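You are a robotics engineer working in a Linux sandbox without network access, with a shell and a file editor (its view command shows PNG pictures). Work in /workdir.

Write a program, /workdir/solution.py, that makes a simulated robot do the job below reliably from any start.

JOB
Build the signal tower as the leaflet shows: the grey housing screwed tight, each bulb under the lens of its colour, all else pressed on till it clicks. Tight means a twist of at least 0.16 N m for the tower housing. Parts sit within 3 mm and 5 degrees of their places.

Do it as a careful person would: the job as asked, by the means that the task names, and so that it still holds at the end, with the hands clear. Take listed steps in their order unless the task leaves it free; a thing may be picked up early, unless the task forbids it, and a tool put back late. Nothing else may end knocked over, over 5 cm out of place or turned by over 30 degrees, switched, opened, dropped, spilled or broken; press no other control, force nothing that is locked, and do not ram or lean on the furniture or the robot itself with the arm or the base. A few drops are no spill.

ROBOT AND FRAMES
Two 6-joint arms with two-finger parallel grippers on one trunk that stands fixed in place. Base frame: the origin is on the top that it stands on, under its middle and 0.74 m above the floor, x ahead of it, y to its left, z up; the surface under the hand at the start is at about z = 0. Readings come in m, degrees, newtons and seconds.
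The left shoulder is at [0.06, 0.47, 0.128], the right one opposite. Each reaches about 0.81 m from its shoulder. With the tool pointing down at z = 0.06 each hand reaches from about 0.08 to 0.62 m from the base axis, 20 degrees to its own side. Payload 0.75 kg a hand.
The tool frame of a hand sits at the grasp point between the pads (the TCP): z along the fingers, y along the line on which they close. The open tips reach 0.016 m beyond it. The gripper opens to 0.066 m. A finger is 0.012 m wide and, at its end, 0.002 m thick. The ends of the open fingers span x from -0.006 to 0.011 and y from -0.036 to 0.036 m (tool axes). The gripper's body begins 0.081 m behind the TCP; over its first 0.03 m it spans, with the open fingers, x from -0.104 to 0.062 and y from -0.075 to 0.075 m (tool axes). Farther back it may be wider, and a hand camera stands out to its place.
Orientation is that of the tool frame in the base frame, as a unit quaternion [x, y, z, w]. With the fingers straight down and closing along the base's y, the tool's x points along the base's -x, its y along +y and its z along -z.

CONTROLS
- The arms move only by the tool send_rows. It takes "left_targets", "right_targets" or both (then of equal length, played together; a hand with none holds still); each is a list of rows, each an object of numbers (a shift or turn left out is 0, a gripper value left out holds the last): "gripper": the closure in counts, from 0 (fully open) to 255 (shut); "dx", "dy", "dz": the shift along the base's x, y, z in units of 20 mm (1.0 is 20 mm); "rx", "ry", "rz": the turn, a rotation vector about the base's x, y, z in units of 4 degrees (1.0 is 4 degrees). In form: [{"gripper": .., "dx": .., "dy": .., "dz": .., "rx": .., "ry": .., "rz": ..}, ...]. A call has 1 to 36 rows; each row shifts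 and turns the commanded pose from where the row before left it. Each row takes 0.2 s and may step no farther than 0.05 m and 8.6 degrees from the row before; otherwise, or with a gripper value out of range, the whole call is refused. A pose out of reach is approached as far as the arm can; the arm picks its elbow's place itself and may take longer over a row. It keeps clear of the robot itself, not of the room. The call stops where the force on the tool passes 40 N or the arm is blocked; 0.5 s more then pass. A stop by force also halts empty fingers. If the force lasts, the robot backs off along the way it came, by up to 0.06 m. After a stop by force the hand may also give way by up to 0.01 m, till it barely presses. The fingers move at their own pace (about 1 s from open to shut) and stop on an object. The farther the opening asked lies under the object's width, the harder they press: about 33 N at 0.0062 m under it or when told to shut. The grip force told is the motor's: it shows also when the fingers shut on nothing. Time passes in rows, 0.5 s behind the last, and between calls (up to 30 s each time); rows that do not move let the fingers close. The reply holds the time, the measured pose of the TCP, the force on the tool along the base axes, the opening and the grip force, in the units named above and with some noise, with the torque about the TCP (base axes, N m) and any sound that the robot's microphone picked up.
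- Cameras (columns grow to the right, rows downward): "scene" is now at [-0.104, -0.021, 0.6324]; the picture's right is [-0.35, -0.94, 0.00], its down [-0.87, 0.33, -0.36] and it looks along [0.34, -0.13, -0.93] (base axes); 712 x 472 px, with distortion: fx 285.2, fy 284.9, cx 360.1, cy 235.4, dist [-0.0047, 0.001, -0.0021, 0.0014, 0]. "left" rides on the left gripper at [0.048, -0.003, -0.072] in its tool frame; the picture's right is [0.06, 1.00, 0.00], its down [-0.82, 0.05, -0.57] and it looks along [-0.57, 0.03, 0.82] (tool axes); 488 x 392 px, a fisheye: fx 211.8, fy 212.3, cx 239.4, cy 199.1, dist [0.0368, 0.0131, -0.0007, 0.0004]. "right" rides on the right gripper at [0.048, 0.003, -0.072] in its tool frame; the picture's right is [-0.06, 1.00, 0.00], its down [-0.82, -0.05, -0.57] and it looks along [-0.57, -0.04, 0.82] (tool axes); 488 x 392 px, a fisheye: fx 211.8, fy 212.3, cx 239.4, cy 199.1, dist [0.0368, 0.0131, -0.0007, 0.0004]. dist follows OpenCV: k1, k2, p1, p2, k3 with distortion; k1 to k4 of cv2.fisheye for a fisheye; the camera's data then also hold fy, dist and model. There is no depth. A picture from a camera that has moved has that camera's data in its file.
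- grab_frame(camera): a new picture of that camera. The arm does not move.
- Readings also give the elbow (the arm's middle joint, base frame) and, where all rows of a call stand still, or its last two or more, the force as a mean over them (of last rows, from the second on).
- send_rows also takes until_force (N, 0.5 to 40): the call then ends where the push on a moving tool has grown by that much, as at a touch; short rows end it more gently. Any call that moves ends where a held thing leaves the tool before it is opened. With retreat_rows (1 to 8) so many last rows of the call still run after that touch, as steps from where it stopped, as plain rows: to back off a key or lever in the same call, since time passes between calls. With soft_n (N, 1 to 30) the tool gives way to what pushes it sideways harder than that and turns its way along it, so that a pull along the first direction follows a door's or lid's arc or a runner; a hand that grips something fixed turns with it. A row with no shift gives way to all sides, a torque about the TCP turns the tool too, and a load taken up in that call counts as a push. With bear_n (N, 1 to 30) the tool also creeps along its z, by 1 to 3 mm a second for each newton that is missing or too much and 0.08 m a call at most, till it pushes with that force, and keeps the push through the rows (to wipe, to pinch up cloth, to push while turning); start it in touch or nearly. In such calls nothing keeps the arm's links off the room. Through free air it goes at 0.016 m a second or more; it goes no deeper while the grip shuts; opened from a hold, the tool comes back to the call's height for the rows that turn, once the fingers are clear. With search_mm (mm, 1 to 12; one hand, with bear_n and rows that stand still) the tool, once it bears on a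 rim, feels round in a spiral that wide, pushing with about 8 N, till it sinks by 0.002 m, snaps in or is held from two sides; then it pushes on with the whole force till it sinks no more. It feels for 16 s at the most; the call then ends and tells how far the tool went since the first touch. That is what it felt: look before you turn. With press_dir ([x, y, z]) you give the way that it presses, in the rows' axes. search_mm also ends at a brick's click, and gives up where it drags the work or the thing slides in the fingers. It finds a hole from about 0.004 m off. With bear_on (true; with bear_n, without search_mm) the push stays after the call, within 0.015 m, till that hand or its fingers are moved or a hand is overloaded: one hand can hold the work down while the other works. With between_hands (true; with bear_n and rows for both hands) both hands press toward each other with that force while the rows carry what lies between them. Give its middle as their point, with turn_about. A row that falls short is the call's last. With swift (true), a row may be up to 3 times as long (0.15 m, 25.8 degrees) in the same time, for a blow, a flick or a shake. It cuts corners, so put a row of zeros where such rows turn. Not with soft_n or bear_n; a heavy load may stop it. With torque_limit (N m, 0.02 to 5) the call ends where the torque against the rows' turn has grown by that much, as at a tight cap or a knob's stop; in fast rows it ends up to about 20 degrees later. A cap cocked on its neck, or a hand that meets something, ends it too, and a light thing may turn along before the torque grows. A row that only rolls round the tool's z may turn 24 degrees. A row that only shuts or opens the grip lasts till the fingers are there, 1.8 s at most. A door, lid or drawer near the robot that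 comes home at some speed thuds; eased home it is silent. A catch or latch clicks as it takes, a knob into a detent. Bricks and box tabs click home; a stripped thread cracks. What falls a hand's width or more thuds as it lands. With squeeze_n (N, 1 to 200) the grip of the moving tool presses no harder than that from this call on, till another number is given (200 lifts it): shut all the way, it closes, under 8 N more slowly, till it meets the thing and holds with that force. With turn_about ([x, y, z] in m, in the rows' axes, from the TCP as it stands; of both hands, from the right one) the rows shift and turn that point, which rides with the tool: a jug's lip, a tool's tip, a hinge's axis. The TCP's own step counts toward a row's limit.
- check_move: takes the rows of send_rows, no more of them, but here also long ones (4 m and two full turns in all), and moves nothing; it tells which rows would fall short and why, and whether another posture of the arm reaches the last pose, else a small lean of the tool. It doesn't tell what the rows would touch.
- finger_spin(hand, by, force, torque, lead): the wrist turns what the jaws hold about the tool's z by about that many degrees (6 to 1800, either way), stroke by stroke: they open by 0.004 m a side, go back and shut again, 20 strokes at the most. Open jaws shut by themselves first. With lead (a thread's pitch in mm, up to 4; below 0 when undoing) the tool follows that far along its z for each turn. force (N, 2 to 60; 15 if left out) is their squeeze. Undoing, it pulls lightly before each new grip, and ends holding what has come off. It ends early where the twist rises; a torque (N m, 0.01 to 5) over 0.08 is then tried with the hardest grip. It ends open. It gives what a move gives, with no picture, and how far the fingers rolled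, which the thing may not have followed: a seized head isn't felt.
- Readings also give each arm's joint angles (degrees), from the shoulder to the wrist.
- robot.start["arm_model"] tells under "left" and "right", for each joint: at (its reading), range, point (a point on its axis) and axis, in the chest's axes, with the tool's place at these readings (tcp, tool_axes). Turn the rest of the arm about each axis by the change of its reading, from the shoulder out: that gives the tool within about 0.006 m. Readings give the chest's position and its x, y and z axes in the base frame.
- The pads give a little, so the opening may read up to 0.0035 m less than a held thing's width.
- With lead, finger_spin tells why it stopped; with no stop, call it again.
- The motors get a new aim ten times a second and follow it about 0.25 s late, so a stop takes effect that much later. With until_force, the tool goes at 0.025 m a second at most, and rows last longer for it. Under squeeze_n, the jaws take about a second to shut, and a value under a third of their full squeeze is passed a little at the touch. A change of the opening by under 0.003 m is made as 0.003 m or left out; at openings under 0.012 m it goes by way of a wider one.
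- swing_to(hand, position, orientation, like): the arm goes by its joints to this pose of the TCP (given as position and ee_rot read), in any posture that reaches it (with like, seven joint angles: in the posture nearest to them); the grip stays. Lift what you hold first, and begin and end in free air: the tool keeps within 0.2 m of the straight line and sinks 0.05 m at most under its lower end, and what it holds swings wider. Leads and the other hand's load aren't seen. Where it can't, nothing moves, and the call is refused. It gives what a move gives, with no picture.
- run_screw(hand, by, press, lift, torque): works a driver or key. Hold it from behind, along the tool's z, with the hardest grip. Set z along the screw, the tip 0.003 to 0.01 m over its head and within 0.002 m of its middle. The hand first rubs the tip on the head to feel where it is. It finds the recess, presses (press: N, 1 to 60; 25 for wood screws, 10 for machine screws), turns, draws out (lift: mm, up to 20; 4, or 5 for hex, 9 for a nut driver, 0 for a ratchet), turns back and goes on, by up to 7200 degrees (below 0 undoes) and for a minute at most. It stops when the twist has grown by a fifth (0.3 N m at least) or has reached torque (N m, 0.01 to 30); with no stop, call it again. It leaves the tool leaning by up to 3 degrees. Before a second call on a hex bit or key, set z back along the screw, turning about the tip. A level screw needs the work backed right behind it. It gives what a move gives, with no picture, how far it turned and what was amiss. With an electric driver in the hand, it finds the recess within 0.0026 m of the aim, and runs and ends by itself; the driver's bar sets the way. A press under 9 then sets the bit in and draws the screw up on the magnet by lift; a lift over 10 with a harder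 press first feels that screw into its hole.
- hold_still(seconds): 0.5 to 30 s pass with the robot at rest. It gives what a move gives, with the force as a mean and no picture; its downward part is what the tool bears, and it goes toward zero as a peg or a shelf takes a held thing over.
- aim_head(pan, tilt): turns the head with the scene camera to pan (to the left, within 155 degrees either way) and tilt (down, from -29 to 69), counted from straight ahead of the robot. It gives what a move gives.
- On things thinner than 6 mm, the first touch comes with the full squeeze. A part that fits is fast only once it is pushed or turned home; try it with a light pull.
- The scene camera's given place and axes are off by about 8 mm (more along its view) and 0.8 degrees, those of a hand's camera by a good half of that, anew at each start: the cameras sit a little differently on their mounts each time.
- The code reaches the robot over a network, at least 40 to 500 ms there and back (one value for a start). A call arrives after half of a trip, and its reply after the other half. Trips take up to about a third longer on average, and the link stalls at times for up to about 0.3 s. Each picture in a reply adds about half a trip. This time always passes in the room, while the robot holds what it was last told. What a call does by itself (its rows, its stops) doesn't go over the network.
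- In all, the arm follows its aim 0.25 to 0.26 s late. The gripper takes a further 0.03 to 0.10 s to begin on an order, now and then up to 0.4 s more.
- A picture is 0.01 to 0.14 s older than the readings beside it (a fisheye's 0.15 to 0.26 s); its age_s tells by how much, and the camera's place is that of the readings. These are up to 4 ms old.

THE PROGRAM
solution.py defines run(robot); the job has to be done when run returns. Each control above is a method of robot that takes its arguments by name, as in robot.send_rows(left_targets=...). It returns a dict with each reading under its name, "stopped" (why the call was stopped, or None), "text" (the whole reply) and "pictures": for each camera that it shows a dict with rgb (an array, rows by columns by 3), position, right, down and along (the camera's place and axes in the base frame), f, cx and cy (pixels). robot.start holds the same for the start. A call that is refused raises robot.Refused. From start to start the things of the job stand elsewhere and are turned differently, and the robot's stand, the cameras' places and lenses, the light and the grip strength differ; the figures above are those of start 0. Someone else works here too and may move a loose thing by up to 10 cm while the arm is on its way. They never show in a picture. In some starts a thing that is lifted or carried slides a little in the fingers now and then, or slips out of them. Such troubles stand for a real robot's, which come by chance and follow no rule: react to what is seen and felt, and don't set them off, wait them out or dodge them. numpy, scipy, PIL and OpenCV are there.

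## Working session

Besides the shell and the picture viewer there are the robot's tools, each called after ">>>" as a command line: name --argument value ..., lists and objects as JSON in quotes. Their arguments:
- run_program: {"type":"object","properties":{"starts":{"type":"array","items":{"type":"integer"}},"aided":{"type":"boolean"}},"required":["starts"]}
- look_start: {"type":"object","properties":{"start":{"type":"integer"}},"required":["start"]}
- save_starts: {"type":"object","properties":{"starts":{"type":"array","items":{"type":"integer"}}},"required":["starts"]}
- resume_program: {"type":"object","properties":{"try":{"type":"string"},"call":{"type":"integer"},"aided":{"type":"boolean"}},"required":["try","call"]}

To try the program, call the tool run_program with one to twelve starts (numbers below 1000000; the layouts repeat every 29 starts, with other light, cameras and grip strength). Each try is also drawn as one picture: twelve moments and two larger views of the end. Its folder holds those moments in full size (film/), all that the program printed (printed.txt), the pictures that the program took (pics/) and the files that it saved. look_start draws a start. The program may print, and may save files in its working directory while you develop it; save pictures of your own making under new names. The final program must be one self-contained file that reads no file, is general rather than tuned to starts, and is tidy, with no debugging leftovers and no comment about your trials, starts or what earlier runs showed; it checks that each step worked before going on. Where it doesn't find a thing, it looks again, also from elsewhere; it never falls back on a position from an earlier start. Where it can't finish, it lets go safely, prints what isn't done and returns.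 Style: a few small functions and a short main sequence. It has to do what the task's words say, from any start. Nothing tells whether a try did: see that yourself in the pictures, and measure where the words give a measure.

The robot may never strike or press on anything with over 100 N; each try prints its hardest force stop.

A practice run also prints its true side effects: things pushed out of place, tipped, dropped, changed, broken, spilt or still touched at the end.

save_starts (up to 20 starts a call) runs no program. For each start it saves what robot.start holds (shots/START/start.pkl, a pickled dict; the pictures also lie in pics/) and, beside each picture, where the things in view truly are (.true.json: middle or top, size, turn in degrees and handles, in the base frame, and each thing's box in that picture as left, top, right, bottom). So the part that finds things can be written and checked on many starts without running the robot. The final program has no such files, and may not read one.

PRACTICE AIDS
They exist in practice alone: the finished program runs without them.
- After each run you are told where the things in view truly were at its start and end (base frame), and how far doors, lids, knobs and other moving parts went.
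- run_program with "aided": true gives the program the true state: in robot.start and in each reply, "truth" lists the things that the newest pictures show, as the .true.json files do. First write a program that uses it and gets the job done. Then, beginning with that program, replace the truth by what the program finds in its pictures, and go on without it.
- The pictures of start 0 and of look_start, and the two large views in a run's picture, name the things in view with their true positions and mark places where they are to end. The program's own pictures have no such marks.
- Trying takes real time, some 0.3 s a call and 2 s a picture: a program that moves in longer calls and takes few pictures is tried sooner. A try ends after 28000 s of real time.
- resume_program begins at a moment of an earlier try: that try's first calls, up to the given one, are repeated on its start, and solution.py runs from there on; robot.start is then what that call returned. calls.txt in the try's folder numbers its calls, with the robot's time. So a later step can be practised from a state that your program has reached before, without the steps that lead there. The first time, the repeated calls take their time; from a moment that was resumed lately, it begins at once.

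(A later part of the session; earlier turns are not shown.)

```bash
cd /workdir; ls; wc -l src/*.py; cat mk.sh; cat src/a_base.py src/b_vision.py
```

```text
__pycache__
dev
mk.sh
out.txt
pics
runs
shots
solution.py
src
start0
v
  158 src/a_base.py
  284 src/b_vision.py
   91 src/c_kinematics.py
  243 src/d_map.py
  134 src/e_survey.py
  201 src/f_plan.py
  191 src/g_arm.py
  149 src/h_bench.py
  244 src/i_job.py
 1695 total
#!/bin/bash
cd /workdir; cat src/[a-z]_*.py "$@" > solution.py; python3 -m py_compile solution.py && wc -l solution.py
"""Builds the signal tower: housing, three bulbs under their lenses, buzzer, cover.

The head camera finds the parts. Each hand camera calibrates its own arm against the fingers and
the things on the table, and then guides every grasp and every fit. Lengths are in metres and
angles in radians, except in the tables of shapes, which are in millimetres.
"""
import itertools
from collections import namedtuple
from contextlib import suppress
from functools import cache, cached_property

import cv2
import numpy as np
from scipy.spatial.transform import Rotation

MM = 0.001
DEG = np.pi / 180
UP = np.array([0.0, 0.0, 1.0])


class Trouble(Exception):
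    """A step did not work."""


class Moved(Trouble):
    """A part is not where it was last seen."""


# ---------------------------------------------------------------- geometry

def unit(v):
    return v / (np.linalg.norm(v, axis=-1, keepdims=True) + 1e-12)


def turn(vector):
    return cv2.Rodrigues(np.array(vector, float))[0]


def turn_vector(matrix):
    return Rotation.from_matrix(matrix).as_rotvec()


def wrap(angle):
    return (angle + np.pi) % (2 * np.pi) - np.pi


def bearing(v):
    return np.arctan2(v[1], v[0])


def apart(a, b):
    """Distance over the table."""
    return np.hypot(a[0] - b[0], a[1] - b[1])


def grid(*axes):
    return np.stack(np.meshgrid(*axes), -1).reshape(-1, len(axes))


class Pose:
    """A place p and the axes R; pose @ x carries a pose or points into the outer frame."""

    def __init__(self, p=(0, 0, 0), R=np.eye(3)):
        self.p, self.R = np.array(p, float), np.array(R, float)

    def __matmul__(self, other):
        if isinstance(other, Pose):
            return Pose(self @ other.p, self.R @ other.R)
        return np.asarray(other) @ self.R.T + self.p

    @property
    def inv(self):
        return Pose(-self.p @ self.R, self.R.T)

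    @property
    def axis(self):
        return self.R[:, 2]

    def moved(self, shift, rotation=(0, 0, 0)):
        return Pose(self.p + shift, turn(rotation) @ self.R)

    def step_to(self, other):
        return np.r_[other.p - self.p, turn_vector(other.R @ self.R.T)]

    def toward(self, other, share):
        step = self.step_to(other) * share
        return self.moved(step[:3], step[3:])


# ---------------------------------------------------------------- the parts

# Colours are relative to that of the table top.
COLOURS = {
    "table": (1.0, 1.0, 1.0), "red": (1.15, 0.25, 0.25), "green": (0.2, 0.7, 0.3),
    "yellow": (1.3, 0.95, 0.2), "grey": (0.52, 0.48, 0.53), "black": (0.37, 0.33, 0.35),
    "brass": (0.9, 0.6, 0.25), "white": (1.45, 1.3, 1.35), "ivory": (1.16, 1.02, 1.04),
    "steel": (1.1, 1.03, 1.08), "wood": (1.45, 1.08, 0.75),
}

# A cylinder about the part's axis or about (x, y); a ball where low equals high.
Solid = namedtuple("Solid", "colour radius low high x y", defaults=(0, 0))


def module_shape(colour):
    return [Solid(colour, 25, 0.5, 39.8), Solid("black", 21, 39.8, 44.3),
            Solid("brass", 8.85, 44.9, 45), Solid("black", 6.1, 45, 45.1)]


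def bulb_shape(colour):
    return [Solid("steel", 5, 0.1, 7.2), Solid("white", 8, 7.2, 18.8),
            Solid(colour, 7.9, 18.8, 26.5), Solid(colour, 7.9, 26.5, 26.5)]


SHAPES = {
    "base": [Solid("steel", 40, 0, 7), Solid("steel", 11, 7, 22), Solid("steel", 6, 22, 30)]
            + [Solid("black", 4.8, 8, 11, 31 * np.cos(a), 31 * np.sin(a))
               for a in np.arange(3) * 120 * DEG],
    "housing": module_shape("grey"),
    "buzzer": [Solid("black", 24.9, 0.2, 25.7), Solid("black", 21, 25.7, 30.3)],
    "cover": [Solid("ivory", 24.7, 1.5, 15.4), Solid("white", 24.7, 15.4, 16)],
}
for _colour in ("green", "yellow", "red"):
    SHAPES[_colour + " lens"] = module_shape(_colour)
    SHAPES[_colour + " bulb"] = bulb_shape(_colour)


def is_bulb(name):
    return name.endswith("bulb")


@cache
def height_of(name):
    return max(s.high + s.radius * (s.low == s.high) for s in SHAPES[name]) * MM


@cache
def radius_of(name):
    return max(s.radius for s in SHAPES[name]) * MM


def middle_of(name, pose):
    return pose.p + pose.axis * height_of(name) / 2


def standing(place):
    return Pose([place[0], place[1], 0])


def upside_down(name, place):
    return Pose([place[0], place[1], height_of(name)], np.diag([1.0, -1, -1]))


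def lying(name, place, heading):
    """The part on its side, with its middle over place and its top end toward heading."""
    R = turn(UP * heading) @ turn([0, np.pi / 2, 0])
    return Pose([place[0], place[1], radius_of(name)] - R[:, 2] * height_of(name) / 2, R)


# ---------------------------------------------------------------- pictures

# Outline of one finger as its camera sees it (tool axes, y from the pad): outer edge, tip, inner.
FINGER_EDGE = np.array([[17.2, 21.9, -31], [8, 0.6, 16.2], [-1.5, -0.1, 14.5],
                        [-26.7, 6.9, -54]]) * MM
FINGER_ROOT = np.array([[-30, 12, -75], [30, 45, -72], [34, 27, -42], [24, 26, -31]]) * MM

Edges = namedtuple("Edges", "points pixels normals contrast colours", defaults=(None, None))


def camera_pose(picture):
    axes = np.array([picture["right"], picture["down"], picture["along"]]).T
    return Pose(picture["position"], Rotation.from_matrix(axes).as_matrix())


def finger_points(points, side, opening):
    return points * [1, side, 1] + [0, side * opening / 2, 0]


def tint(rgb):
    """A colour in terms that count its hue for more than its brightness."""
    grey = np.mean(rgb, axis=-1, keepdims=True)
    return np.concatenate([(rgb - grey) / (grey + 0.3), 0.3 * grey], axis=-1)


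class View:
    """A picture, with colours relative to the table top, and the pose of its camera."""

    def __init__(self, camera, picture, pose):
        self.camera, self.pose = camera, pose
        self.focal = np.array([picture["f"], picture["fy"]])
        self.centre = np.array([picture["cx"], picture["cy"]])
        self.dist = np.array(picture["dist"], float)
        self.fisheye = picture["model"] == "fisheye"
        rgb = picture["rgb"].astype(np.float32)
        self.hidden = np.ones(rgb.shape[:2], np.uint8)
        self.hidden[4:-4, 4:-4] = 0
        if self.fisheye:
            rows, columns = np.indices(self.hidden.shape)
            self.hidden[np.hypot(columns - self.centre[0], rows - self.centre[1]) > 235] = 1
        self.margin = self.hidden.copy()
        self.image = cv2.GaussianBlur(rgb / self.table_colour(rgb), (0, 0), 0.6)

    def table_colour(self, rgb):
        pixels = grid(np.arange(8, rgb.shape[1], 8.0), np.arange(8, rgb.shape[0], 8.0))
        spots = self.on_plane(pixels, 0)
        colours = self.sample(pixels[None], rgb)[0]
        good = (spots[:, 0] > -0.05) & (spots[:, 0] < 0.45) & (abs(spots[:, 1]) < 0.55)
        good &= self.shows(pixels) & (colours[:, 1] > 90)
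        good &= np.ptp(colours, axis=1) < 0.3 * colours[:, 1]
        return np.median(colours[good] if good.sum() > 20 else colours, axis=0) + 1

    def project(self, points):
        x, y, z = np.moveaxis((points - self.pose.p) @ self.pose.R, -1, 0)
        k = self.dist
        if self.fisheye:
            r = np.hypot(x, y) + 1e-12
            angle = np.arctan2(r, z)
            gain = angle * np.polyval([k[3], k[2], k[1], k[0], 1], angle ** 2) / r
            return np.stack([x * gain, y * gain], -1) * self.focal + self.centre
        x, y = x / np.maximum(z, 0.01), y / np.maximum(z, 0.01)
        rr = x * x + y * y
        gain = np.polyval([k[4], k[1], k[0], 1], rr)
        u = x * gain + 2 * k[2] * x * y + k[3] * (rr + 2 * x * x)
        v = y * gain + 2 * k[3] * x * y + k[2] * (rr + 2 * y * y)
        return np.stack([u, v], -1) * self.focal + self.centre

    def rays(self, pixels):
        flat = ((np.reshape(pixels, (-1, 1, 2)) - self.centre) / self.focal).astype(float)
        undistort = cv2.fisheye.undistortPoints if self.fisheye else cv2.undistortPoints
        flat = undistort(flat, np.eye(3), self.dist).reshape(-1, 2)
        return unit(np.c_[flat, np.ones(len(flat))]) @ self.pose.R.T

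    def on_plane(self, pixels, height):
        rays = self.rays(pixels)
        return self.pose.p + rays * (self.pose.p[2] - height) / np.maximum(-rays[:, 2:], 1e-3)

    def sample(self, pixels, image=None):
        pixels = np.clip(pixels, -1000, 3000).astype(np.float32)
        return cv2.remap(self.image if image is None else image, pixels[..., 0], pixels[..., 1],
                         cv2.INTER_LINEAR, borderMode=cv2.BORDER_REPLICATE)

    def shows(self, pixels, held=False):
        return self.sample(pixels[None], self.margin if held else self.hidden)[0] == 0

    def hide_fingers(self, tool, opening):
        corners = np.vstack([FINGER_EDGE, FINGER_ROOT, FINGER_EDGE[:1]])
        ring = np.vstack([np.linspace(a, b, 8) for a, b in zip(corners, corners[1:])])
        for side in (-1, 1):
            pixels = self.project(tool @ finger_points(ring, side, opening))
            polygon = [np.round(pixels).astype(np.int32)]
            cv2.fillPoly(self.hidden, polygon, 1)
            cv2.polylines(self.hidden, polygon, True, 1, 7)
        self.hidden[int(self.project(tool @ [-0.03, 0, -0.06])[1]):] = 1

    def hide_balls(self, centres, radii):
        sizes = 1.2 * radii * self.focal[0] / np.linalg.norm(centres - self.pose.p, axis=1)
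        for pixel, size in zip(self.project(centres).clip(-9999, 9999), sizes):
            cv2.circle(self.hidden, pixel.astype(int).tolist(), int(size), 1, -1)

    @cached_property
    def nearest_colour(self):
        known = tint(np.float32(list(COLOURS.values())))
        return (tint(self.image) @ known.T - (known ** 2).sum(1) / 2).argmax(-1)

    def mask_of(self, *colours):
        """The pixels that are nearest to one of these colours."""
        mask = np.isin(self.nearest_colour, [list(COLOURS).index(c) for c in colours])
        return (mask & (self.hidden == 0)).astype(np.uint8)


def contour(solid, eye, spacing):
    """Points and tangents on the lines that may bound a solid as seen from eye."""
    middle = np.array([solid.x, solid.y, solid.low], float)
    angles = np.linspace(0, 2 * np.pi, max(12, int(6.3 * solid.radius / spacing)), endpoint=False)
    sight = eye - middle
    if solid.low == solid.high:
        first = unit(np.cross(sight, [0.3, 0.5, 0.1]))
        out = np.c_[np.cos(angles), np.sin(angles)] @ [first, np.cross(unit(sight), first)]
        slant = solid.radius / np.linalg.norm(sight)
        points = middle + solid.radius * (out * np.sqrt(1 - slant ** 2) + unit(sight) * slant)
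        return points, np.cross(unit(sight), out)
    out = np.c_[np.cos(angles), np.sin(angles), 0 * angles]
    length = solid.high - solid.low
    levels = [0, length] if length > 1 else [length]
    points = [middle + solid.radius * out + UP * level for level in levels]
    tangents = [np.cross(UP, out)] * len(levels)
    if length > 1 and np.hypot(*sight[:2]) > 1.05 * solid.radius:
        levels = np.linspace(0, length, int(length / spacing) + 3)[1:-1, None]
        for side in (-1, 1):
            a = bearing(sight) + side * np.arccos(solid.radius / np.hypot(*sight[:2]))
            points.append(middle + solid.radius * np.array([np.cos(a), np.sin(a), 0]) + UP * levels)
            tangents.append(UP + 0 * levels)
    return np.vstack(points), np.vstack(tangents)


def depth_of_hit(solid, eye, rays):
    """How far each ray goes from eye till it meets the solid."""
    start = eye - [solid.x, solid.y, solid.low]
    ball = solid.low == solid.high
    axes = slice(0, 3 if ball else 2)
    a = (rays[:, axes] ** 2).sum(1) + 1e-12
    b = rays[:, axes] @ start[axes]
    square = b * b - a * (start[axes] @ start[axes] - solid.radius ** 2)
    enter, leave = (-b - np.sqrt(abs(square))) / a, (-b + np.sqrt(abs(square))) / a
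    if not ball:
        ends = (np.array([[0], [solid.high - solid.low]]) - start[2]) / (rays[:, 2] + 1e-12)
        enter, leave = np.maximum(enter, ends.min(0)), np.minimum(leave, ends.max(0))
    return np.where((square > 0) & (enter < leave) & (enter > 0), enter, np.inf)


def in_line(eye, name, pose, other, where):
    """Whether the other part may hide this one, or show behind it."""
    def cone(thing, at):
        sight = middle_of(thing, at) - eye
        size = np.hypot(radius_of(thing), height_of(thing) / 2)
        return unit(sight), np.arcsin(min(1, size / np.linalg.norm(sight)))
    (a, width), (b, other_width) = cone(name, pose), cone(other, where)
    return a @ b > np.cos(width + other_width)


def outline(view, name, pose, others=(), spacing=4, held=False):
    """The plain edges that a part should show among others (name, pose), and their share in view.

    A held part shows before the fingers, in any light: its edges have no expected contrast."""
    eye = view.pose.p
    pixel = np.linalg.norm(middle_of(name, pose) - eye) / view.focal[0]
    pieces = [contour(s, pose.inv @ eye / MM, spacing * pixel / MM) for s in SHAPES[name]]
    owner = np.repeat(np.arange(len(pieces)), [len(p) for p, _ in pieces])
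    points = pose @ (np.vstack([p for p, _ in pieces]) * MM)
    across = unit(np.cross(np.vstack([t for _, t in pieces]) @ pose.R.T, points - eye))
    asides = np.array([0.3 * MM, -0.3 * MM, 1.9 * pixel, -1.9 * pixel])
    rays = unit((points + across * asides[:, None, None]).reshape(-1, 3) - eye)
    depths, colours = [], []
    for thing, where in [(name, pose), *(o for o in others if in_line(eye, name, pose, *o))]:
        for solid in SHAPES[thing]:
            depths.append(depth_of_hit(solid, where.inv @ eye / MM, rays @ where.R) * MM)
            colours.append(COLOURS[solid.colour])
    depths = np.array(depths + [np.full(len(rays), 9.0)])
    hit, depth = depths.argmin(0).reshape(4, -1), depths.min(0).reshape(4, -1)
    shades = np.array(colours + [(9, 9, 9) if held else COLOURS["table"]])[hit]
    flip, index = (hit[0] == owner).astype(int), np.arange(len(points))
    contrast = shades[1 - flip, index] - shades[flip, index]
    good = (hit[1 - flip, index] == owner) & (np.linalg.norm(contrast, axis=1) > 0.155)
    good &= depth[flip, index] > np.linalg.norm(points - eye, axis=1) - 4 * MM
    good &= (abs(shades[:2] - shades[2:]) < 0.2).all((0, 2))
    pixels = view.project(points)
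    normals = unit(view.project(points + across * (1 - 2 * flip[:, None]) * 1e-4) - pixels)
    shown = good & view.shows(pixels, held)
    edges = Edges(*(a[shown] for a in (points, pixels, normals, contrast, shades[1 - flip, index])))
    return edges._replace(contrast=None) if held else edges, shown.sum() / (good.sum() + 1)


def finger_outline(view, tool, opening):
    points, outward = [], []
    for side in (-1, 1):
        corners = tool @ finger_points(FINGER_EDGE, side, opening)
        for k, shares in enumerate([np.linspace(0.1, 0.95, 14), [0.3, 0.5, 0.7],
                                    np.linspace(0.04, 0.6, 14)]):
            along = corners[k + 1] - corners[k]
            points.append(corners[k] + np.outer(shares, along))
            outward.append(side * unit(np.cross(points[-1] - view.pose.p, along)))
    points, outward = np.vstack(points), np.vstack(outward)
    pixels = view.project(points)
    contrast = np.tile(np.subtract(COLOURS["black"], COLOURS["table"]), (len(points), 1))
    return Edges(points, pixels, unit(view.project(points + outward * 1e-4) - pixels), contrast)


def edge_strength(edges, inner, outer):
    """The change of colour (points by sets by 3) as a share of the expected one; hue counts most."""
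    if edges.contrast is None:
        return np.linalg.norm(inner - outer, axis=-1) / (inner + outer + 0.25).mean(-1) * 2.2
    weights = edges.contrast - 0.75 * edges.contrast.mean(1, keepdims=True)
    weights /= (weights * edges.contrast).sum(1, keepdims=True)
    return np.einsum("psc,pc->ps", inner - outer, weights)


def match(view, edges, pixels, reach=1.5):
    """How well the picture shows the edges at each set of pixels (points by sets by 2), up to 1."""
    aside = edges.normals[:, None] * reach
    strength = edge_strength(edges, view.sample(pixels - aside), view.sample(pixels + aside))
    return np.clip(strength / 0.5, -0.3, 1).mean(0)


def colour_match(view, edges):
    """The share of the edges that have about the right colour on their inner side."""
    seen = view.sample((edges.pixels - 2 * edges.normals)[None])[0]
    return np.mean(np.linalg.norm(tint(seen) - tint(edges.colours), axis=1) < 0.3)


def search(view, name, pose, span, others=(), scales=(1,)):
    """The best score and pose of a part within span pixels of where pose shows it."""
    steps = np.arange(-span, span + 0.1, 1.5 if view.fisheye else 1.0)
    shifts = grid(steps, steps)
    best = (0.0, pose)
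    sight = middle_of(name, pose) - view.pose.p
    for scale in scales:
        trial = pose.moved(sight * (scale - 1))
        edges, shown = outline(view, name, trial, others, 5 if view.fisheye else 2.5)
        if shown < 0.35 or len(edges.points) < 10:
            continue
        scores = match(view, edges, edges.pixels[:, None] + shifts)
        if scores.max() > best[0]:
            ray = view.rays(view.project(view.pose.p + sight) + shifts[scores.argmax()])[0]
            best = (scores.max(), pose.moved(ray * np.linalg.norm(sight) * scale - sight))
    return best


def measure(view, edges, reach):
    """How far along its normal each edge really lies, in pixels, and how clear it is."""
    def peak(values, index):
        before, at, after = (values[np.arange(len(index)), index + k] for k in (-1, 0, 1))
        bend = np.minimum(before - 2 * at + after, -1e-9)
        return np.clip(0.25 * (before - after) / bend, -0.3, 0.3), at

    def profile(steps):
        return view.sample(edges.pixels[:, None] + edges.normals[:, None] * steps[..., None])

    steps = np.arange(-reach - 1.5, reach + 1.6, 0.5)
    colours = profile(steps[None])
    drop, steps = edge_strength(edges, colours[:, :-4], colours[:, 4:]), steps[2:-2]
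    inner = drop[:, 1:-1]
    merit = np.sqrt(np.clip(inner, 0, 1)) * np.exp(-0.5 * (steps[1:-1] / reach) ** 2)
    merit *= (inner >= drop[:, 2:]) & (inner > drop[:, :-2])
    index = merit.argmax(1) + 1
    rest, strength = peak(drop, index)
    offsets = steps[index] + rest
    clear = np.clip((strength - 0.08) / 0.2, 0, 1) * (merit.max(1) > 0)
    if reach <= 2:
        steps = np.arange(-2, 2.1, 0.5)
        colours = profile(offsets[:, None] + steps)
        change = np.linalg.norm(colours[:, 2:] - colours[:, :-2], axis=2)
        index = change[:, 1:-1].argmax(1) + 1
        offsets = offsets + steps[index + 1] + peak(change, index)[0]
    return offsets, clear


def sensitivity(view, edges):
    """Pixels that each edge moves along its normal for a shift and a turn about the origin."""
    slope = np.stack([((view.project(edges.points + e * 1e-5) - edges.pixels) * edges.normals).sum(1)
                      for e in np.eye(3)], 1) / 1e-5
    return np.c_[slope, np.cross(edges.points, slope)]
```

```bash
cd /workdir; cat src/c_kinematics.py src/d_map.py
```

```text
# ---------------------------------------------------------------- the arms' build

SHOULDERS = {"left": np.array([0.06, 0.47, 0.128]), "right": np.array([0.06, -0.47, 0.128])}
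JOINT_AXES = np.eye(3)[[2, 1, 1, 0, 1, 0]]
LINKS = np.array([[0, 0, 0], [60, 0, 300], [200, 0, 0], [100, 0, 0], [105, 0, 0], [95, 0, 0]]) * MM
TOOL_AXES = np.array([[0, 0, 1.0], [0, 1, 0], [-1, 0, 0]])
JOINT_LIMITS = np.array([[-120, -70, 24, -135, 18, -167], [120, 66, 150, 135, 119, 167]]) * DEG
OPEN = 0.066
GRIP = np.array([3, 0, 11]) * MM

# Balls (x, y, z, radius; tool axes) that fill one finger, with y from its pad, and half the hand.
FINGER_BALLS = np.array([[3, 1, 11, 4], [2, 3, 0, 7], [0, 7, -14, 11], [0, 11, -31, 15],
                         [0, 16, -52, 21], [18, 20, -70, 17], [-18, 20, -70, 17]]) * MM
HAND_BALLS = np.array([[0, 52, -92, 23], [0, 20, -100, 30], [48, 0, -78, 16], [40, 0, -100, 22],
                       [-50, 0, -105, 22], [-83, 6, -103, 22], [0, 12, -135, 33],
                       [0, 0, -170, 36], [0, 0, -205, 42]]) * MM


def turns(vectors):
    flat = Rotation.from_rotvec(np.reshape(vectors, (-1, 3))).as_matrix()
    return flat.reshape(np.shape(vectors) + (3,))


def chain(hand, angles):
    """The tool's pose and each joint's axis and place, for one set of angles or for many."""
    steps = turns((angles - [0, 0, np.pi / 2, 0, 0, 0])[..., None] * JOINT_AXES)
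    R, p = np.eye(3), SHOULDERS[hand] + 0 * angles[..., :3]
    axes, places = [], []
    for joint in range(6):
        R = R @ steps[..., joint, :, :]
        axes.append(R @ JOINT_AXES[joint])
        places.append(p)
        p = p + R @ LINKS[joint]
    return Pose(p, R @ TOOL_AXES), np.stack(axes, -2), np.stack(places, -2)


def angles_for(hand, tool):
    """The joint angles for one tool pose or for many; out of reach, the arm is stretched."""
    x, y, z = np.moveaxis(tool.p - 0.2 * tool.R[..., 2] - SHOULDERS[hand], -1, 0)
    upper, fore, crank = np.hypot(0.06, 0.3), 0.3, np.arctan2(0.06, 0.3)
    bend = np.arccos(np.clip((x * x + y * y + z * z - upper ** 2 - fore ** 2) / (2 * upper * fore), -1, 1))
    waist = np.arctan2(y, x)
    lean = np.arctan2(np.hypot(x, y), z) - np.arctan2(fore * np.sin(bend), upper + fore * np.cos(bend))
    forearm = turns(waist[..., None] * UP) @ turns((lean + bend - np.pi / 2)[..., None] * [0, 1, 0])
    M = np.swapaxes(forearm, -1, -2) @ tool.R @ TOOL_AXES.T
    return np.stack([waist, lean - crank, bend + crank, np.arctan2(M[..., 1, 0], -M[..., 2, 0]),
                     np.arccos(np.clip(M[..., 0, 0], -1, 1)),
                     np.arctan2(M[..., 0, 1], M[..., 0, 2])], -1)


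def jacobian(hand, angles, pivot):
    """The shift of pivot and the turn that each joint makes."""
    _, axes, places = chain(hand, angles)
    return np.c_[np.cross(axes, pivot - places), axes].T


def joint_room(angles):
    return np.minimum(angles - JOINT_LIMITS[0], JOINT_LIMITS[1] - angles).min(-1)


def joint_lag(hand, angles):
    """How far each joint rests short of its aim for its weight, and by friction either way."""
    reach = apart(chain(hand, angles)[2][4], SHOULDERS[hand])
    return (np.array([0, 0.1 - 3.0 * reach, -0.35, 0, 0, 0]) * DEG,
            np.array([0.2, 0.3 + 2.05 * reach, 0.43, 0.25, 0.35, 0.3]) * DEG)


def tool_reading(reply, hand):
    return Pose(reply[hand + "_position"], Rotation.from_quat(reply[hand + "_ee_rot"]).as_matrix())


def arm_balls(hand, angles, opening=OPEN, load=()):
    """Centres (postures by balls by 3) and radii of balls that fill the arm and its load."""
    half = np.vstack([FINGER_BALLS + [0, opening / 2, 0, 0], HAND_BALLS])
    balls = np.vstack([half, half[half[:, 1] > 0] * [1, -1, 1, 1], *load])
    tool, _, places = chain(hand, np.atleast_2d(angles))
    centres = tool.p[:, None] + balls[:, :3] @ np.swapaxes(tool.R, -1, -2)
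    forearm = places[:, [2]] + np.linspace(0, 0.8, 5)[:, None] * (places[:, [4]] - places[:, [2]])
    return np.concatenate([centres, forearm], 1), np.r_[balls[:, 3], np.full(5, 0.048)]


def gap_to(posts, centres, radii):
    """The least gap between balls and posts (x, y, radius, low, high), for each posture."""
    x, y, z = np.moveaxis(centres[..., None].astype(np.float32), -2, 0)
    px, py, radius, low, high = posts.T.astype(np.float32)
    side = np.sqrt((x - px) ** 2 + (y - py) ** 2) - radius
    above = np.maximum(z - high, low - z)
    gap = np.sqrt(np.maximum(side, 0) ** 2 + np.maximum(above, 0) ** 2)
    return (gap.min(-1) - radii).min(-1)


# ---------------------------------------------------------------- where everything is

def twists(pivot, R):
    """Turns a shift and a turn about pivot, given in the axes R, into those about the origin."""
    return np.block([[R, np.cross(pivot, R.T).T], [np.zeros((3, 3)), R]])


def flat_spread(shift, rotation=0.0):
    return [shift, shift, 0, 0, 0, rotation]


class Map:
    """One Kalman filter for the joints' errors, the cameras' mounts and the parts' poses.

    Each has a slot of six numbers. A held part's pose is kept in the frame of its tool."""

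    JOINT_SPREAD = np.array([1.2, 1.2, 1.2, 3, 3, 3]) * DEG
    DRIFT_SPREAD = np.array([0.02, 0.025, 0.025, 0.04, 0.04, 0.04]) * DEG

    def __init__(self, start):
        kinds = ("", " foot", " joints", " drift", " flange")
        names = [*SHAPES, "scene", *(hand + kind for hand in SHOULDERS for kind in kinds)]
        self.slots = {name: slice(6 * k, 6 * k + 6) for k, name in enumerate(names)}
        self.state, self.cover = np.zeros(6 * len(names)), np.zeros((6 * len(names),) * 2)
        self.rest, self.holder, self.angles, self.looked_at = {}, {}, {}, {}
        self.reset("scene", [0.008, 0.008, 0.012] + [DEG] * 3, Pose())
        for hand in SHOULDERS:
            tool = tool_reading(start, hand)
            self.angles[hand] = self.looked_at[hand] = angles_for(hand, tool)
            self.reset(hand, [0.005] * 3 + [0.005] * 3, tool.inv @ camera_pose(start["pictures"][hand]))
            self.reset(hand + " foot", [0.003] * 3 + [0.005, 0.005, 0], Pose(SHOULDERS[hand]))
            self.reset(hand + " flange", [0.0012] * 3 + [0] * 3, Pose())
            self.reset(hand + " joints", self.JOINT_SPREAD)
            self.reset(hand + " drift", self.DRIFT_SPREAD)

    def reset(self, name, spread, pose=None):
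        slot = self.slots[name]
        self.state[slot] = self.cover[slot] = self.cover[:, slot] = 0
        self.rest[name] = pose
        self.loosen(name, spread)

    def loosen(self, name, spread, pivot=None):
        """Allows for shifts, and for turns about the thing's origin or about pivot."""
        moves = np.diag(spread)
        if pivot is not None:
            moves = twists(pivot - self.local(name).p, np.eye(3)) @ moves
        self.cover[self.slots[name], self.slots[name]] += moves @ moves.T

    def put(self, name, pose, spread, holder=None):
        self.reset(name, spread, pose)
        self.holder[name] = holder

    def put_on_base(self, name, height, spread):
        """The part shares the base's place, and what is unsure about it."""
        self.put(name, Pose([*self.pose("base").p[:2], height]), np.zeros(6))
        own, base = (np.arange(2) + self.slots[n].start for n in (name, "base"))
        self.cover[own] = self.cover[base]
        self.cover[:, own] = self.cover[:, base]
        self.loosen(name, spread)

    def forget(self, name):
        self.holder.pop(name, None)

    def local(self, name):
        return self.rest[name].moved(*self.state[self.slots[name]].reshape(2, 3))

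    def joint_error(self, hand):
        return self.state[self.slots[hand + " joints"]] + self.state[self.slots[hand + " drift"]]

    def foot(self, hand):
        return self.local(hand + " foot") @ Pose(-SHOULDERS[hand])

    def tool(self, hand):
        wrist = chain(hand, self.angles[hand] + self.joint_error(hand))[0]
        return self.foot(hand) @ wrist @ self.local(hand + " flange")

    def reading_for(self, hand, tool):
        """The joints' readings at which the tool truly has this pose."""
        wrist = self.foot(hand).inv @ tool @ self.local(hand + " flange").inv
        return angles_for(hand, wrist) - self.joint_error(hand)

    def pose(self, name):
        return self.tool(self.holder[name]) @ self.local(name) if self.holder[name] else self.local(name)

    def parts(self, *but):
        return [(name, self.pose(name)) for name in self.holder if name not in but]

    def view(self, camera, picture, opening=OPEN):
        if camera == "scene":
            self.head = camera_pose(picture)
            view = View(camera, picture, self.camera_pose(camera))
            for hand, angles in self.angles.items():
                centres, radii = arm_balls(hand, angles)
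                view.hide_balls(centres[0], radii)
            return view
        self.angles[camera] = angles_for(camera, camera_pose(picture) @ self.rest[camera].inv)
        self.let_drift(camera)
        view = View(camera, picture, self.camera_pose(camera))
        view.hide_fingers(self.tool(camera), opening)
        return view

    def carrier(self, camera):
        return self.head if camera == "scene" else self.tool(camera)

    def camera_pose(self, camera):
        return self.carrier(camera) @ self.local(camera)

    def let_drift(self, hand):
        """What a picture told about the joints holds the less, the farther they have moved."""
        kept = np.exp(-0.05 - np.linalg.norm(self.angles[hand] - self.looked_at[hand]))
        slot = self.slots[hand + " drift"]
        self.state[slot] *= kept
        self.cover[slot] *= kept
        self.cover[:, slot] *= kept
        self.loosen(hand + " drift", self.DRIFT_SPREAD * np.sqrt(1 - kept ** 2))
        self.looked_at[hand] = self.angles[hand]

    def slopes(self, camera, view, name, edges):
        """Pixels that the edges of a part, or of the fingers, move for each number of the state."""
        moves = sensitivity(view, edges)
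        slopes = np.zeros((len(moves), len(self.state)))
        axes = self.carrier(camera).R
        slopes[:, self.slots[camera]] = -moves @ twists(view.pose.p, axes)
        rides = name == "fingers" or self.holder[name]
        if name != "fingers":
            slopes[:, self.slots[name]] = moves @ twists(self.pose(name).p, axes if rides else np.eye(3))
        if camera != "scene" and not rides:
            slopes[:, self.slots[camera + " foot"]] = -moves @ twists(SHOULDERS[camera], np.eye(3))
            slopes[:, self.slots[camera + " flange"]] = -moves @ twists(self.tool(camera).p, axes)
            by_joint = jacobian(camera, self.angles[camera] + self.joint_error(camera), np.zeros(3))
            for kind in (" joints", " drift"):
                slopes[:, self.slots[camera + kind]] = -moves @ by_joint
        return slopes

    def correct(self, state, cover, slopes, offsets, weights):
        """Joins an earlier state with offsets measured from the present one."""
        weighted = slopes.T * weights
        self.cover = np.linalg.solve(np.eye(len(state)) + cover @ weighted @ slopes, cover)
        self.cover = (self.cover + self.cover.T) / 2
        self.state = state + self.cover @ weighted @ (offsets + slopes @ (self.state - state))

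    def lock_on(self, camera, view, name):
        """Looks for a part as far as it may be off, and moves the state to what is found."""
        pose, others = self.pose(name), self.parts(name)
        middle = np.tile(middle_of(name, pose), (2, 1))
        pixels = view.project(middle)
        slopes = self.slopes(camera, view, name, Edges(middle, pixels, np.eye(2)))
        span = min(60, 3 * np.sqrt(np.diag(slopes @ self.cover @ slopes.T).max()) + 2)
        score, pose = search(view, name, pose, span, others, (0.93, 1, 1.07) if span > 15 else (1,))
        if span > 8 and score > 0.3:
            score, pose = search(view, name, pose, 4, others, (0.96, 1, 1.04))
        if score < 0.5:
            return False
        offsets = view.project(middle_of(name, pose)) - pixels[0]
        self.correct(self.state, self.cover, slopes, offsets, np.full(2, 0.5))
        view.pose = self.camera_pose(camera)
        return True

    def edges_of(self, camera, view, name):
        if name == "fingers":
            return finger_outline(view, self.tool(camera), OPEN)
        if self.holder[name]:
            return outline(view, name, self.pose(name), spacing=3, held=True)[0]
        return outline(view, name, self.pose(name), self.parts(name), 4 if view.fisheye else 2)[0]

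    def fit(self, camera, view, names, state, cover):
        """Fits the edges of the named things; gives how well each then matches."""
        trust, bloom = (25, 0.25) if view.fisheye else (8, 0.7)
        for reach in (4, 3, 2, 2):
            slopes, offsets, weights, scores = [], [], [], {}
            for name in names:
                edges = self.edges_of(camera, view, name)
                if len(edges.points) < 5:
                    scores[name] = 0
                    continue
                offset, clear = measure(view, edges, reach)
                weight = trust * clear / (1 + (3 * offset / reach) ** 2) / max(15, len(offset))
                rows = np.c_[self.slopes(camera, view, name, edges), offset]
                if name != "fingers":
                    # Blur and shade make all of a part's edges look a little wider or narrower.
                    share = 1 - (1 + bloom ** 2 * weight.sum()) ** -0.5
                    rows -= share * weight @ rows / (weight.sum() + 1e-9)
                slopes.append(rows[:, :-1])
                offsets.append(rows[:, -1])
                weights.append(weight)
                scores[name] = match(view, edges, edges.pixels[:, None])[0]
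            if slopes:
                self.correct(state, cover, np.vstack(slopes), np.hstack(offsets), np.hstack(weights))
                view.pose = self.camera_pose(camera)
        return scores

    def observe(self, camera, view, fingers=False):
        """Learns from a picture; gives the names of the things that it shows where expected."""
        def rank(name):
            return "lens" not in name, np.linalg.norm(self.pose(name).p - view.pose.p)

        state, cover = self.state.copy(), self.cover.copy()
        names = [name for name in sorted(self.holder, key=rank)
                 if self.holder[name] in (None, camera) and (camera == "scene" or rank(name)[1] < 0.42)]
        names = [name for name in names if self.holder[name] or self.lock_on(camera, view, name)]
        names += ["fingers"] * fingers
        while names:
            scores = self.fit(camera, view, names, state, cover)
            if min(scores.values()) >= 0.5:
                return scores
            names.remove(min(scores, key=scores.get))
        self.state, self.cover = state, cover
        view.pose = self.camera_pose(camera)
        return {}

    def follow_slip(self, view, name, reach):
        """Looks whether a held part has slid or swung between the pads, and goes along with it."""
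        tool, held = self.tool(self.holder[name]), self.local(name)
        sight = unit((GRIP - tool.inv @ view.pose.p) * [1, 0, 1])
        slides = grid(np.arange(-reach, reach + 0.1, 0.5), np.arange(-reach, reach + 0.1)) * MM
        shifts = slides @ [np.cross(sight, [0, 1, 0]), sight]
        best = -np.inf, 0, held
        for swing in np.arange(-reach, reach + 0.1) * 3 * DEG:
            trial = Pose(GRIP, turn([0, swing, 0])) @ held.moved(-GRIP)
            edges = outline(view, name, tool @ trial, held=True)[0]
            if len(edges.points) > 10:
                slips = np.hypot(np.hypot(*slides.T), 0.02 * swing)
                scores = match(view, edges, view.project(edges.points[:, None] + shifts @ tool.R.T), 1.2)
                scores -= 8 * slips + 0.5 * np.sqrt(np.hypot(slides[:, 1], 0.03 * swing))
                k = scores.argmax()
                best = max(best, (scores[k], slips[k], trial.moved(shifts[k])), key=lambda found: found[0])
        _, slip, pose = best
        self.rest[name], self.state[self.slots[name]] = pose, 0
        self.loosen(name, np.array([1, 0, 1, 0, 25, 0]) * (0.3 * MM + 0.6 * slip), GRIP)
        return best[:2]

    def find_mount(self, hand, picture):
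        """Finds where the camera really sits, from the open fingers in its picture."""
        state, cover = self.state.copy(), self.cover.copy()
        view, tool = View(hand, picture, self.camera_pose(hand)), self.tool(hand)
        edges = finger_outline(view, tool, OPEN)
        shifts = grid(*[np.arange(-16, 16.1, 1.6) * MM] * 3)
        scores = match(view, edges, view.project(edges.points[:, None] - shifts @ tool.R.T), 2.5)
        self.state[self.slots[hand]][:3] += shifts[scores.argmax()]
        view.pose = self.camera_pose(hand)
        return self.fit(hand, view, ["fingers"], state, cover)["fingers"]
```

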